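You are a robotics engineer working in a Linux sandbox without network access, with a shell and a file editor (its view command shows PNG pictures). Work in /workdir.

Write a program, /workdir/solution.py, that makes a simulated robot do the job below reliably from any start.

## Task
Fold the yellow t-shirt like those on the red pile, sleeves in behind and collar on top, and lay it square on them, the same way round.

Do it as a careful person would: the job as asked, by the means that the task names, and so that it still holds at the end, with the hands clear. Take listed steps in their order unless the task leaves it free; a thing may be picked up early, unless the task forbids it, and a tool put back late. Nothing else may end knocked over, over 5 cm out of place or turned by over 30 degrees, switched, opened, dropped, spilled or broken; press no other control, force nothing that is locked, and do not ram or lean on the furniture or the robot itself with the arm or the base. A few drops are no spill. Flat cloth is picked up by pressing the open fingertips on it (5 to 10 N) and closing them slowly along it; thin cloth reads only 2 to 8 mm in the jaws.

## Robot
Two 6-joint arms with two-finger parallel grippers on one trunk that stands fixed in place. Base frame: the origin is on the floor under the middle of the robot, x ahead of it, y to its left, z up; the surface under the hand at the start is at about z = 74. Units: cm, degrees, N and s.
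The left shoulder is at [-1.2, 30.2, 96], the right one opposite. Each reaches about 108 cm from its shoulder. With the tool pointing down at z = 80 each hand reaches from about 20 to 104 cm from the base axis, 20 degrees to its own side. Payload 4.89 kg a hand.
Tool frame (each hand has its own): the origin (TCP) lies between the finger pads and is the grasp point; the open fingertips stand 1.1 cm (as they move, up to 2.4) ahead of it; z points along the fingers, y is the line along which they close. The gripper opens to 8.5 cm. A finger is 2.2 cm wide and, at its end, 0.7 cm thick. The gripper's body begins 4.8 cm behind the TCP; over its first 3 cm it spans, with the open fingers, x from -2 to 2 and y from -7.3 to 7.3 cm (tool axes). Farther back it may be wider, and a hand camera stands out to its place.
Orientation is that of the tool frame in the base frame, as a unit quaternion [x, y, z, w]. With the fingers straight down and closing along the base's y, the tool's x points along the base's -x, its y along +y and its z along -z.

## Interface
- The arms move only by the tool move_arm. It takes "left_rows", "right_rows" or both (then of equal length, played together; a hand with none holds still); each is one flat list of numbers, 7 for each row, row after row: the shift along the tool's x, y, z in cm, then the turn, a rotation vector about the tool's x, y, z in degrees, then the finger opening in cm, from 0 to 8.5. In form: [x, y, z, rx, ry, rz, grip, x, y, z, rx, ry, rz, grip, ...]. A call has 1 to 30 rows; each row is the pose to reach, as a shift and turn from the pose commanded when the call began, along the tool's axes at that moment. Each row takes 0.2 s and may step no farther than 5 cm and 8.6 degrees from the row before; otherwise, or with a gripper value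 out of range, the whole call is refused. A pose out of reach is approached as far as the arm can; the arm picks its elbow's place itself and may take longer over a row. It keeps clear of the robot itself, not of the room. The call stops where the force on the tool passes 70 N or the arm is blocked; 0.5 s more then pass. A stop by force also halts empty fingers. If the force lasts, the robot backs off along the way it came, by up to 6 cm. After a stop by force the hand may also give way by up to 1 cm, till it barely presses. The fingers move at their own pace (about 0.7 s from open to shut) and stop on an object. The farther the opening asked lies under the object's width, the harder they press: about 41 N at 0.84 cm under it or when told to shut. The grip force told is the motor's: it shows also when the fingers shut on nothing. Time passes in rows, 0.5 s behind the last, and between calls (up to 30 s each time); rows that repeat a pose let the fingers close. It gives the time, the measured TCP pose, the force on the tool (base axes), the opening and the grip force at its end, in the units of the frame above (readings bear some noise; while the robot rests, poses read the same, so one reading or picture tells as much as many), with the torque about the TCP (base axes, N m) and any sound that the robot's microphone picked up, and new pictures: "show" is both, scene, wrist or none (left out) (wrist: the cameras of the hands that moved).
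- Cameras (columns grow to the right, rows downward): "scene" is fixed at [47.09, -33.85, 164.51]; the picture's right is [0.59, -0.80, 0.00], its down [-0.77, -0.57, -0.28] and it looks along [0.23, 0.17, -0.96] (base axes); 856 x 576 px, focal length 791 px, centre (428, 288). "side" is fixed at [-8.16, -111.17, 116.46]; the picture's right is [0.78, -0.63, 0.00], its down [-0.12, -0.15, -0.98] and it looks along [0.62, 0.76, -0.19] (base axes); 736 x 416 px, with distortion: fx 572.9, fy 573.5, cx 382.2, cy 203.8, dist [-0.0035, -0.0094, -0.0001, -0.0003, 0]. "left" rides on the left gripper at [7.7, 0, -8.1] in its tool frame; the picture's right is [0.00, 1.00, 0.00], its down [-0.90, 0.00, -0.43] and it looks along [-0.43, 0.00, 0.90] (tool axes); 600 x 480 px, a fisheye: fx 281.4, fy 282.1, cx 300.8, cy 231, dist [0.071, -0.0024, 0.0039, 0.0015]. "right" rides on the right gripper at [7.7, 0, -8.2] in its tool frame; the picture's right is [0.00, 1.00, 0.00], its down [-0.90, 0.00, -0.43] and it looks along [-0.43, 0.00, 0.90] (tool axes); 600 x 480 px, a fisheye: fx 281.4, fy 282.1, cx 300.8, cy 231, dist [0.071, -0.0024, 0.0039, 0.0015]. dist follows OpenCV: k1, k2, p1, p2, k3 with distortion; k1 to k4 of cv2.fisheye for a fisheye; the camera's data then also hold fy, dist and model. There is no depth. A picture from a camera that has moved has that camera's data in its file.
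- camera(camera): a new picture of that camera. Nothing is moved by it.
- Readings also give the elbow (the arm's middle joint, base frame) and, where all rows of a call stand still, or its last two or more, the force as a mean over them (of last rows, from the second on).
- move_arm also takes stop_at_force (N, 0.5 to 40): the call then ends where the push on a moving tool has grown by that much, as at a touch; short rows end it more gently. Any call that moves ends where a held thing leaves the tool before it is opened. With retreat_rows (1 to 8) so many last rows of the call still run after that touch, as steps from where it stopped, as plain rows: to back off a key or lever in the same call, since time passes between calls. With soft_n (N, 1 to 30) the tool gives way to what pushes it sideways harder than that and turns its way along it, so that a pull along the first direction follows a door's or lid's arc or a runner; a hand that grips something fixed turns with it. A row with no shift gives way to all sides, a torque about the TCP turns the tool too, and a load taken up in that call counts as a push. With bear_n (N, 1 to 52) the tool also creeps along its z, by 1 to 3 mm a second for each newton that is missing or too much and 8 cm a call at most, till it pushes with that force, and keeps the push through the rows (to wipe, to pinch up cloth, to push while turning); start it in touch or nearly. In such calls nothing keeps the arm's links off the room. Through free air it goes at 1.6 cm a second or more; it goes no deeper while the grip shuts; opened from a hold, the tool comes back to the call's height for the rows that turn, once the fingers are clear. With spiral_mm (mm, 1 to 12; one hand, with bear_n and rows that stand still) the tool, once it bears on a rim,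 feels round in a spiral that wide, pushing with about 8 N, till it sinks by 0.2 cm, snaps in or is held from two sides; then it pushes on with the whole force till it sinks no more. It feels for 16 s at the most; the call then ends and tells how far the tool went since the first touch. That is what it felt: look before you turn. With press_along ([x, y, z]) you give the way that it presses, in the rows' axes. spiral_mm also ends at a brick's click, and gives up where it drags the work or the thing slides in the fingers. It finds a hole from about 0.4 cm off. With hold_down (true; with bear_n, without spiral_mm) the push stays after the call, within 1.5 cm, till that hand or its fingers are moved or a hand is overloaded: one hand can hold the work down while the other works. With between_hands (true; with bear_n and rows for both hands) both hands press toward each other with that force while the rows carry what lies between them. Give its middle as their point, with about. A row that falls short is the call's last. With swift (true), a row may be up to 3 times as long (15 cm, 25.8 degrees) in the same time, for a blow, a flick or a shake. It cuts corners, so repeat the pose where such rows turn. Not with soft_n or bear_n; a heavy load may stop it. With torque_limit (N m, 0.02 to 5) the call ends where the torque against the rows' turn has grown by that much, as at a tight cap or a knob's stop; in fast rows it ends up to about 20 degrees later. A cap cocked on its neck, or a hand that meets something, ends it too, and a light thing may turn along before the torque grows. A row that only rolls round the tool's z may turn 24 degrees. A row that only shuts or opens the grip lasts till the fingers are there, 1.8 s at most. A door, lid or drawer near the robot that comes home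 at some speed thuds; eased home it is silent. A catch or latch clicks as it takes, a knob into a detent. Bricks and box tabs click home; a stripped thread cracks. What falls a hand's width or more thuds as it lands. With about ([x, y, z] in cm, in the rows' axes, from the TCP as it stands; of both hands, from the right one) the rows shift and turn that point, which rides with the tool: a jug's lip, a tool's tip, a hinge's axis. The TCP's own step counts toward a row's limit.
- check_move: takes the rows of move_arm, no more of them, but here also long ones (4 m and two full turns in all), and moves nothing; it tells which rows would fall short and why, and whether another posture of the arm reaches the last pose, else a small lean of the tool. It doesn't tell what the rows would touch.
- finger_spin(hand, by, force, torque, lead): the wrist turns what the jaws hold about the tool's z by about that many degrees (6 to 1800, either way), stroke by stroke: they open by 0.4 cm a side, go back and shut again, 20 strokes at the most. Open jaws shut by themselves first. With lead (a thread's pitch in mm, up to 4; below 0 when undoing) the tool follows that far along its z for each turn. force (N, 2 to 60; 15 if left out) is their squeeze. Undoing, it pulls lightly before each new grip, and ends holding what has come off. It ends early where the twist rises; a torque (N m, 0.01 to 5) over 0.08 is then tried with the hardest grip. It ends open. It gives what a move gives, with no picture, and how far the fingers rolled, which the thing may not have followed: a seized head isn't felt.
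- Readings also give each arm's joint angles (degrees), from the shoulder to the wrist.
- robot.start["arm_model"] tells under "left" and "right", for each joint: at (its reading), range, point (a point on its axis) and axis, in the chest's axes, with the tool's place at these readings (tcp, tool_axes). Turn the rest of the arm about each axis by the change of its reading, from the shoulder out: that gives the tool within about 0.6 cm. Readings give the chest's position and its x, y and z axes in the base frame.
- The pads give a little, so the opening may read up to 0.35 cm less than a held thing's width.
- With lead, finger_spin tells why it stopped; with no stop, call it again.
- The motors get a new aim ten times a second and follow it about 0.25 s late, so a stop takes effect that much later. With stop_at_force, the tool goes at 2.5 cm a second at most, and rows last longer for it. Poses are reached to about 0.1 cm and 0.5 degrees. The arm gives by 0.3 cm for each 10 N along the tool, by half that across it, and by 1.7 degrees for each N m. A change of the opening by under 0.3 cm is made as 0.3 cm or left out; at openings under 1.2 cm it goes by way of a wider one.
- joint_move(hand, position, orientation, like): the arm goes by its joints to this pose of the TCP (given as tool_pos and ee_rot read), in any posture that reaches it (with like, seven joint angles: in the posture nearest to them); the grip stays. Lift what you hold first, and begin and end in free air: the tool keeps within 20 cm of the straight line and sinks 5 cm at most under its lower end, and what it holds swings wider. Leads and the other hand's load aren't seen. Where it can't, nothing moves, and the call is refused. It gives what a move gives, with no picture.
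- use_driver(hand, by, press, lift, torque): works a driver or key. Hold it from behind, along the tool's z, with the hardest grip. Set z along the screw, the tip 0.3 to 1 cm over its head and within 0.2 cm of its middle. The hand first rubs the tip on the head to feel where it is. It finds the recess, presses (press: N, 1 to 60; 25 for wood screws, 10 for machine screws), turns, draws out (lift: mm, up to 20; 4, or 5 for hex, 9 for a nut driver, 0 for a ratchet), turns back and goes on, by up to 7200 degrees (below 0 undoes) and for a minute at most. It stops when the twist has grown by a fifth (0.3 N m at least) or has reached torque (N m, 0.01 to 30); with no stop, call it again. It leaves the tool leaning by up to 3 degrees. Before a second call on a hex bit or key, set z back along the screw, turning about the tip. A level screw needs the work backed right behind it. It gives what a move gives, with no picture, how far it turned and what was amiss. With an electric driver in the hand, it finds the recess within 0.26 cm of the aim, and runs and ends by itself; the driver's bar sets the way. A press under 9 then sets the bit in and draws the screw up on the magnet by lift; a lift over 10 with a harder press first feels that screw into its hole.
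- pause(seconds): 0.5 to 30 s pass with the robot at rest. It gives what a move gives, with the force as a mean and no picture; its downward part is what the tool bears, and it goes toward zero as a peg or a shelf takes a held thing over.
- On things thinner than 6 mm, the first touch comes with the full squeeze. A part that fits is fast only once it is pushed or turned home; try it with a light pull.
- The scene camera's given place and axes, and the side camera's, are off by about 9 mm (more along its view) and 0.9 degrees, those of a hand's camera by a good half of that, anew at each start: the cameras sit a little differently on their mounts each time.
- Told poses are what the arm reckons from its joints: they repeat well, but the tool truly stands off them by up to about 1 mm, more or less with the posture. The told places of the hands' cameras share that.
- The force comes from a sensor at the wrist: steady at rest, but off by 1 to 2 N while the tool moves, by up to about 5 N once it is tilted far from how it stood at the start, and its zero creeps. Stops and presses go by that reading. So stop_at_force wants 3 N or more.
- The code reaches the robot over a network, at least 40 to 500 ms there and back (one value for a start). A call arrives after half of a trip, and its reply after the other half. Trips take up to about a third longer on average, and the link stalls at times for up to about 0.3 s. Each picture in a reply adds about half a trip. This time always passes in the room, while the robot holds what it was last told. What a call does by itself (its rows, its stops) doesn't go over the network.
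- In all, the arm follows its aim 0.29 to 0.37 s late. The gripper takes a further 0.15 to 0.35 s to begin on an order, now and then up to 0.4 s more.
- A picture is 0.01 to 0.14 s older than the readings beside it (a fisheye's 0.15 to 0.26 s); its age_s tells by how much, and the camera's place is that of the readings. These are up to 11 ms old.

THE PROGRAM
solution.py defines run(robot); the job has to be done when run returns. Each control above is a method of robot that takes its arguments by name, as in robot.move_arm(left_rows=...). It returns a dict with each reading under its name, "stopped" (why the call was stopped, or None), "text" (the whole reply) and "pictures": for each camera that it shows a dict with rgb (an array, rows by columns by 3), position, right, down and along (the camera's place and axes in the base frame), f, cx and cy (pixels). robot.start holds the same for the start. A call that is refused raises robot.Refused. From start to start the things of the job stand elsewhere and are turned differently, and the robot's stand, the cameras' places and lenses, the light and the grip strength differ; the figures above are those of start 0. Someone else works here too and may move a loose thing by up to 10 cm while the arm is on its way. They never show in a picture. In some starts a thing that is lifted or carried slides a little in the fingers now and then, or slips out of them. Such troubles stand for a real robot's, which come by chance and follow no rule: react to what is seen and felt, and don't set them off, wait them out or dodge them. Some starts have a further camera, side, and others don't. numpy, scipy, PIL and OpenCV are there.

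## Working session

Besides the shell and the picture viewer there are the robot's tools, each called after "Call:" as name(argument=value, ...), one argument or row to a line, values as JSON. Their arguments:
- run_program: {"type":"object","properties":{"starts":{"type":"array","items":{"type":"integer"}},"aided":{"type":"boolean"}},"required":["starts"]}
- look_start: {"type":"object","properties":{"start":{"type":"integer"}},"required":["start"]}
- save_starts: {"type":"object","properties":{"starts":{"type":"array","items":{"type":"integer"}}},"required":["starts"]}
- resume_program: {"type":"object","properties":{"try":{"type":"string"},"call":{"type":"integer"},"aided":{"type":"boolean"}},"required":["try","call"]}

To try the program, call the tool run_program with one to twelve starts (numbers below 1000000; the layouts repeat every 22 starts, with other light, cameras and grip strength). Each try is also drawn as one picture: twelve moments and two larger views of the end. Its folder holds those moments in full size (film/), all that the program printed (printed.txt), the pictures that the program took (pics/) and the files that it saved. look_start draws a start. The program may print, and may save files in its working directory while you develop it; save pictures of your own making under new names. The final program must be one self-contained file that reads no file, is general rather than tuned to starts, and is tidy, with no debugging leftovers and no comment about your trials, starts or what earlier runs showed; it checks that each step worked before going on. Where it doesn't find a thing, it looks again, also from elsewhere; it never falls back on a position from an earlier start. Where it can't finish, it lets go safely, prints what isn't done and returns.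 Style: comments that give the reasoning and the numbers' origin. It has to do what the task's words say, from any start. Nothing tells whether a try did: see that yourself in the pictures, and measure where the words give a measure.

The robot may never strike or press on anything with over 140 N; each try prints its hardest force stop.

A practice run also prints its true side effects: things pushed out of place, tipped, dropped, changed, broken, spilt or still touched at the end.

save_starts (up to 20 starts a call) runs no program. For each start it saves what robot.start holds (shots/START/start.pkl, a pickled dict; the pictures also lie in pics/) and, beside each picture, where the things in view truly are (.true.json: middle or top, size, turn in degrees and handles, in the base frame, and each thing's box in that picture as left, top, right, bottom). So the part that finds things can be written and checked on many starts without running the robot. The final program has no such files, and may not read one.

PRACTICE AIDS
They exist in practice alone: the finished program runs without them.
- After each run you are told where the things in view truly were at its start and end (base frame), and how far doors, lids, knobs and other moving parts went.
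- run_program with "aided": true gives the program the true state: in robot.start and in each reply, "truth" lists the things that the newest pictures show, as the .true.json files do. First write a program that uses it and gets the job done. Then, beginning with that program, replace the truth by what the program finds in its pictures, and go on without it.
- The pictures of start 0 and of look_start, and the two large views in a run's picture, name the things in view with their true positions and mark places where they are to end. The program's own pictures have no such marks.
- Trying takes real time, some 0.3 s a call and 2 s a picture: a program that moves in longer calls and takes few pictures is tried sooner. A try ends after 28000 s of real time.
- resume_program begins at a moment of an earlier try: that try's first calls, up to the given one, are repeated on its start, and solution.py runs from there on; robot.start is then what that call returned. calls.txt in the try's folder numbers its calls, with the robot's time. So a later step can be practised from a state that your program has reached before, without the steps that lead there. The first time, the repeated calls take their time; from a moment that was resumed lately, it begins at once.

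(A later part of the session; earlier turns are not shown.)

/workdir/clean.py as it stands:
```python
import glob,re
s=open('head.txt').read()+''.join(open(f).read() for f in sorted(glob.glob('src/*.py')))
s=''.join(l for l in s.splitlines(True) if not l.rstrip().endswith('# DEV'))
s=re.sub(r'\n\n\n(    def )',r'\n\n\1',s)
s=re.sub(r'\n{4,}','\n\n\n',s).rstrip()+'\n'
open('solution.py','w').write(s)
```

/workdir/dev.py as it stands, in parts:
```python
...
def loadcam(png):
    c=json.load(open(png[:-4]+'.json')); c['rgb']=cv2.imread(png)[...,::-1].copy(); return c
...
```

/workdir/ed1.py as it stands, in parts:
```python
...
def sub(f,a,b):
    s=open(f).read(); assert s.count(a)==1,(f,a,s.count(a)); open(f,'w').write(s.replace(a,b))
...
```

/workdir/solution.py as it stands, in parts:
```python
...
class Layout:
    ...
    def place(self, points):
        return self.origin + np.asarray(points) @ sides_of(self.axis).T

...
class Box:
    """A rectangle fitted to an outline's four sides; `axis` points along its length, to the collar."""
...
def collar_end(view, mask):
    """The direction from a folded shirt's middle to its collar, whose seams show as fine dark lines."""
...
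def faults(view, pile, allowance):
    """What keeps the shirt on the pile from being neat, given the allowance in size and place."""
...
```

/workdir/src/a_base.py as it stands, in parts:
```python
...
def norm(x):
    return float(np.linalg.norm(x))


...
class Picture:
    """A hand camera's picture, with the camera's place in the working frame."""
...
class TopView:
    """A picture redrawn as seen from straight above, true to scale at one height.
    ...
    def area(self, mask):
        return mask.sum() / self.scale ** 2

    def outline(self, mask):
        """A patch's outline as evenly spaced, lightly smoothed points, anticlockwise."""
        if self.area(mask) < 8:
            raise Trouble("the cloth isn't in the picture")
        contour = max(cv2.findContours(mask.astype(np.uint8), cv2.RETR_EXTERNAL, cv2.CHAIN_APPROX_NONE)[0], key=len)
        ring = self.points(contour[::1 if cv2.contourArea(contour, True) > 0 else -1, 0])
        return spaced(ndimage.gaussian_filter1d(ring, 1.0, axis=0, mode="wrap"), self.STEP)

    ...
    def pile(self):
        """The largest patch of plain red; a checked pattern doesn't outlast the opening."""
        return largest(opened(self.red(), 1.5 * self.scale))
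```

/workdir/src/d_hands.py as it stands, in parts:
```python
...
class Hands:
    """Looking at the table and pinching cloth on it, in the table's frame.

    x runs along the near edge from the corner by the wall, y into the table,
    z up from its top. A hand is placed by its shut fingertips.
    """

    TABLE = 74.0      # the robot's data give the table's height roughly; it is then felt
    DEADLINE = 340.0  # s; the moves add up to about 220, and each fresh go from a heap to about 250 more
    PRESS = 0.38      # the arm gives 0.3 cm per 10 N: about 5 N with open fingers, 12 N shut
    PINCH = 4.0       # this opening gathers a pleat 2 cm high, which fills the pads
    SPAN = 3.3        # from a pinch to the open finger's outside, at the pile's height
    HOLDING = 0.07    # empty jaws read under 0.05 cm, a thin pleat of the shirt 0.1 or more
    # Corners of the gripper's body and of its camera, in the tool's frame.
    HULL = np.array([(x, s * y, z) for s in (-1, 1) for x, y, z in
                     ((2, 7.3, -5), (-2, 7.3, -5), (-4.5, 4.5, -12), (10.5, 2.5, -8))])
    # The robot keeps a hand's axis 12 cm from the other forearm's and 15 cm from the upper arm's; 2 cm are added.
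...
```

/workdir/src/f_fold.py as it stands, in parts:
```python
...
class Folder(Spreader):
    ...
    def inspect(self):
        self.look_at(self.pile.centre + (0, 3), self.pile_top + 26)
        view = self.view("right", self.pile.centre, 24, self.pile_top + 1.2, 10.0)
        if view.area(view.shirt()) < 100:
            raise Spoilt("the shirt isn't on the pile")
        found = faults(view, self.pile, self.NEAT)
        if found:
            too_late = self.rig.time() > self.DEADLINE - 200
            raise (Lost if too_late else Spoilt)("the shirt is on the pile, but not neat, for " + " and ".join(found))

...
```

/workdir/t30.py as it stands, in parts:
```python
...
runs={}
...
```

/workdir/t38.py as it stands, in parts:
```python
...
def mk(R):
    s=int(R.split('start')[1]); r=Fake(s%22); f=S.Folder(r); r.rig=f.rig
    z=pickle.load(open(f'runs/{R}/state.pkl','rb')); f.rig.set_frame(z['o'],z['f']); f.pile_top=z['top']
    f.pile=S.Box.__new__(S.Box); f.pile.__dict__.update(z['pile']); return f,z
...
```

View /workdir/v/b.png

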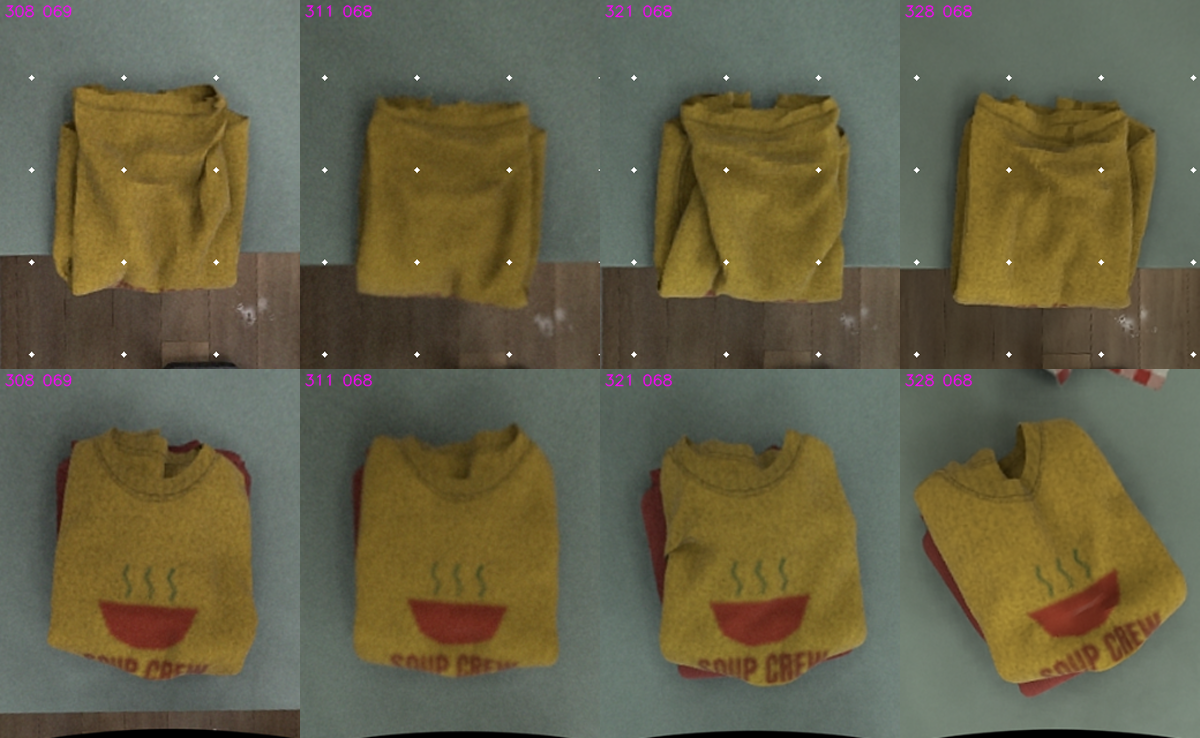

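View /workdir/v/a.png

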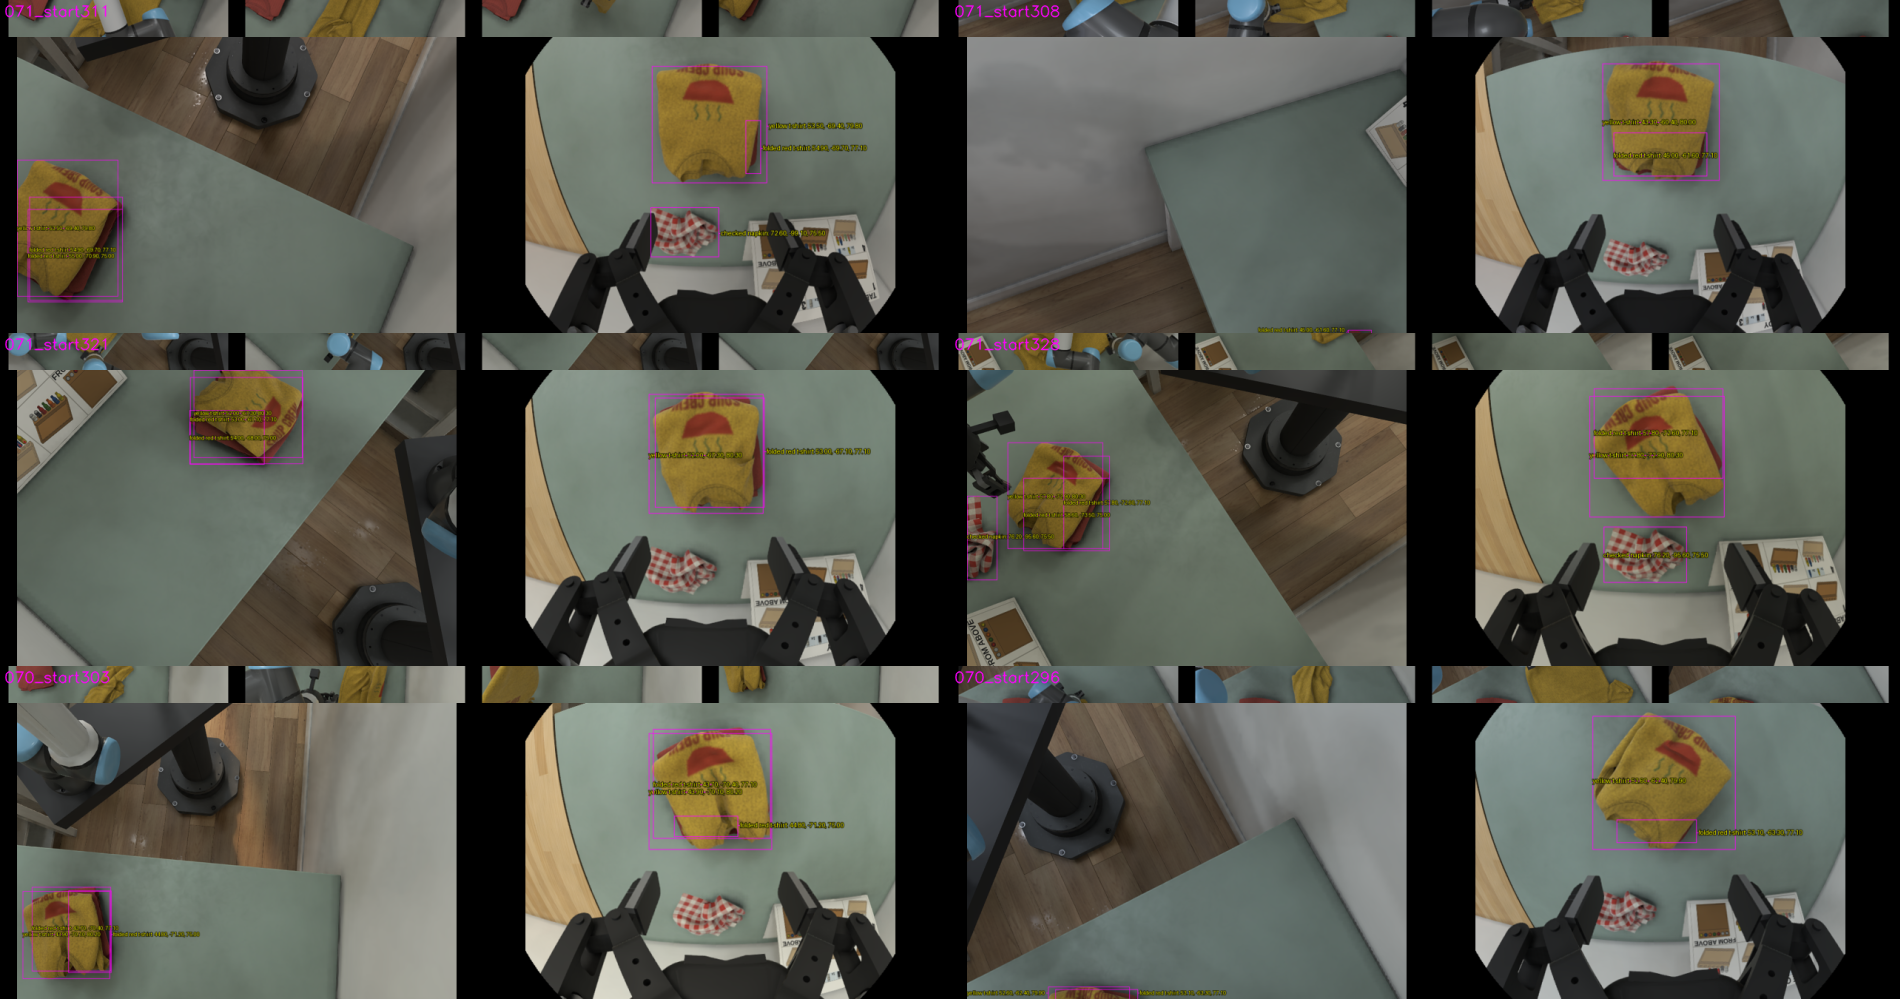

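```bash
cd /workdir; cat > e.py <<'EOF'
from ed1 import sub, between
A,D,E,F='src/a_base.py','src/d_hands.py','src/e_spread.py','src/f_fold.py'
sub(D,'DEADLINE = 340.0  # s; the moves add up to about 220, and each fresh go from a heap to about 250 more','DEADLINE = 1500.0  # s; the moves add up to about 220, and each fresh go from a heap to 400 at most')
sub(F,'self.DEADLINE - 200','self.DEADLINE - 400')
EOF
python3 e.py; sed -i 's/and each fresh go from a heap to 400 at most/and a fresh go from the pile to about 400/' src/d_hands.py; python3 clean.py; python3 -m py_compile solution.py; diff old/solution_071.py solution.py; python3 t38.py | head -2
cat > t41.py <<'EOF'
from t30 import *
import dev
dev.log=lambda *a:None
for R in ['070_start%d'%s for s in (298,290,302,303,304,292,296)]+['071_start%d'%s for s in (311,308,321,328)]:
    s=int(R.split('start')[1]); f,z=mk(runs[s%22]); fs=sorted(glob.glob(f'runs/{R}/pics/*_right.png'))
    P=[Picture(loadcam(p),z['o'],z['f']) for p in fs]
    # the pile as this try itself last saw it bare, from straight above
    for pic in P[-4::-1]:
        v=TopView(pic,f.pile.centre-28,f.pile.centre+28,f.pile_top-1,8.0); m=v.pile()
        if v.area(m)>380 and norm(pic.place[:2]-f.pile.centre)<8: pile=Box(v.outline(m),collar_end(v,m)); break
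    print(R[-3:],end=' '); print('    ->',faults(TopView(P[-1],pile.centre-24,pile.centre+24,f.pile_top+1.2,10.),pile,2.5))
EOF
python3 t41.py | sed "s/'its //g; s/'//g" | cut -c1-190; grep -n -i "trial\|start [0-9]\|run [0-9]\|earlier\|debug\|DEV\|TODO" solution.py; grep -n "print(" solution.py; head -22 solution.py
```

```text
704c704
<     DEADLINE = 340.0  # s; the moves add up to about 220, and each fresh go from a heap to about 250 more
---
>     DEADLINE = 1500.0  # s; the moves add up to about 220, and a fresh go from the pile to about 400
1427c1427
<             too_late = self.rig.time() > self.DEADLINE - 200
---
>             too_late = self.rig.time() > self.DEADLINE - 400
chain ok 98.7
the shirt wouldn't lie flat [1, 1, 1, 1, 1, 'heap', 1, 1, 1]
298 final [ 0.13 -0.4  -0.48  0.21] -0.2 -0.2 {size: 0.2, extent: 1.0, edges: 0.5, place: 1.2, a part that sticks out: 1.2, corners: 2.8, creases: 0.8, a hidden front: 11.1, collar: 1.2}
    -> []
290 final [-0.79  0.1   0.17  0.04] -0.7 0.2 {size: 0.7, extent: 1.6, edges: 0.8, place: 1.4, a part that sticks out: 1.2, corners: 2.7, creases: 0.4, a hidden front: 6.5, collar: 1.5}
    -> []
302 final [-0.56  0.22  1.08  0.62] -0.3 1.7 {size: 1.7, extent: 2.5, edges: 1.1, place: 1.8, a part that sticks out: 0.7, corners: 2.3, creases: 1.5, a hidden front: 7.5, collar: 0.5}
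    -> []
303 final [-0.05 -0.56 -0.72  1.76] -0.6 1.0 {size: 1.0, extent: 1.8, edges: 1.8, place: 1.8, a part that sticks out: 0.8, corners: 3.0, creases: 11.0, a hidden front: 8.2, collar: 0.2}
    -> []
304 final [-0.74 -0.2   0.52  0.48] -0.9 1.1 {size: 1.1, extent: 2.0, edges: 0.7, place: 1.5, a part that sticks out: 0.9, corners: 2.5, creases: 1.2, a hidden front: 0.5, collar: 1.5}
    -> []
292 final [-1.15 -0.13 -0.36  1.18] -1.3 0.8 {size: 1.3, extent: 1.9, edges: 1.2, place: 1.8, a part that sticks out: 0.9, corners: 2.6, creases: 4.1, a hidden front: 7.4, collar: 1.8}
    -> []
296 final [-0.45  1.01 -0.04  0.02] 0.7 0.1 {size: 0.7, extent: 1.1, edges: 1.0, place: 1.7, a part that sticks out: 1.0, corners: 2.8, creases: 7.7, a hidden front: 10.9, collar: 0.8}
    -> []
311 final [-0.74  0.63  0.34  0.38] -0.1 0.7 {size: 0.7, extent: 1.7, edges: 0.7, place: 1.0, a part that sticks out: 0.7, corners: 2.6, creases: 0.3, a hidden front: 7.4, collar: 0.5}
    -> []
308 final [-0.5  -0.06  0.92 -0.18] -0.6 0.7 {size: 0.7, extent: 1.4, edges: 0.9, place: 1.7, a part that sticks out: 0.8, corners: 3.5, creases: 0.6, a hidden front: 5.7, collar: 0.2}
    -> []
321 final [-1.39  0.34 -0.39  0.49] -1.0 0.2 {size: 1.0, extent: 1.5, edges: 1.4, place: 1.7, a part that sticks out: 1.4, corners: 2.6, creases: 1.1, a hidden front: 2.4, collar: 1.2}
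    -> []
328 final [-1.14 -0.23 -0.85  1.42] -1.4 0.6 {size: 1.4, extent: 1.7, edges: 1.4, place: 1.6, a part that sticks out: 1.2, corners: 2.8, creases: 0.4, a hidden front: 5.4, collar: 0.5}
    -> []
1150:            print("taking the shirt elsewhere:", trouble)
1445:                print("trying again:", trouble)
1455:        print("The yellow shirt lies folded on the pile.")
1457:        print("Not done: the yellow shirt doesn't lie neatly folded on the pile, as", reason)
1462:                print("Letting go of the shirt failed too:", trouble)
"""Fold the yellow t-shirt like those on the red pile, and lay it square on them.

1. Find the table and the pile with the right hand's camera, and feel their heights.
2. Hang the shirt from corner after corner until the hands hold a hem corner and the
   cuff of one side; lay it down on its face, and again until it is smooth.
3. Fold both sides in to the pile's width, then the hem up to the pile's length.
4. Clamp the fold where it overhangs the table's edge, and turn the packet over on to
   the pile: the sleeves end behind, and the collar on top at the pile's collar end.
5. Measure the result, and begin again from step 2 if it isn't neat.

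Lengths are in cm, angles in degrees, forces in N and times in s.
"""
import itertools
import math

import cv2
import numpy as np
from scipy import ndimage
from scipy.spatial import cKDTree, distance
from scipy.spatial.transform import Rotation

UP = np.array([0.0, 0.0, 1.0])
```

```bash
cd /workdir && python3 -c "import ast;ast.parse(open('solution.py').read());print('parses')" && wc -l solution.py && grep -n "DEADLINE" solution.py
```

```text
parses
1462 solution.py
704:    DEADLINE = 1500.0  # s; the moves add up to about 220, and a fresh go from the pile to about 400
840:        if self.rig.time() > self.DEADLINE:
1427:            too_late = self.rig.time() > self.DEADLINE - 400
```

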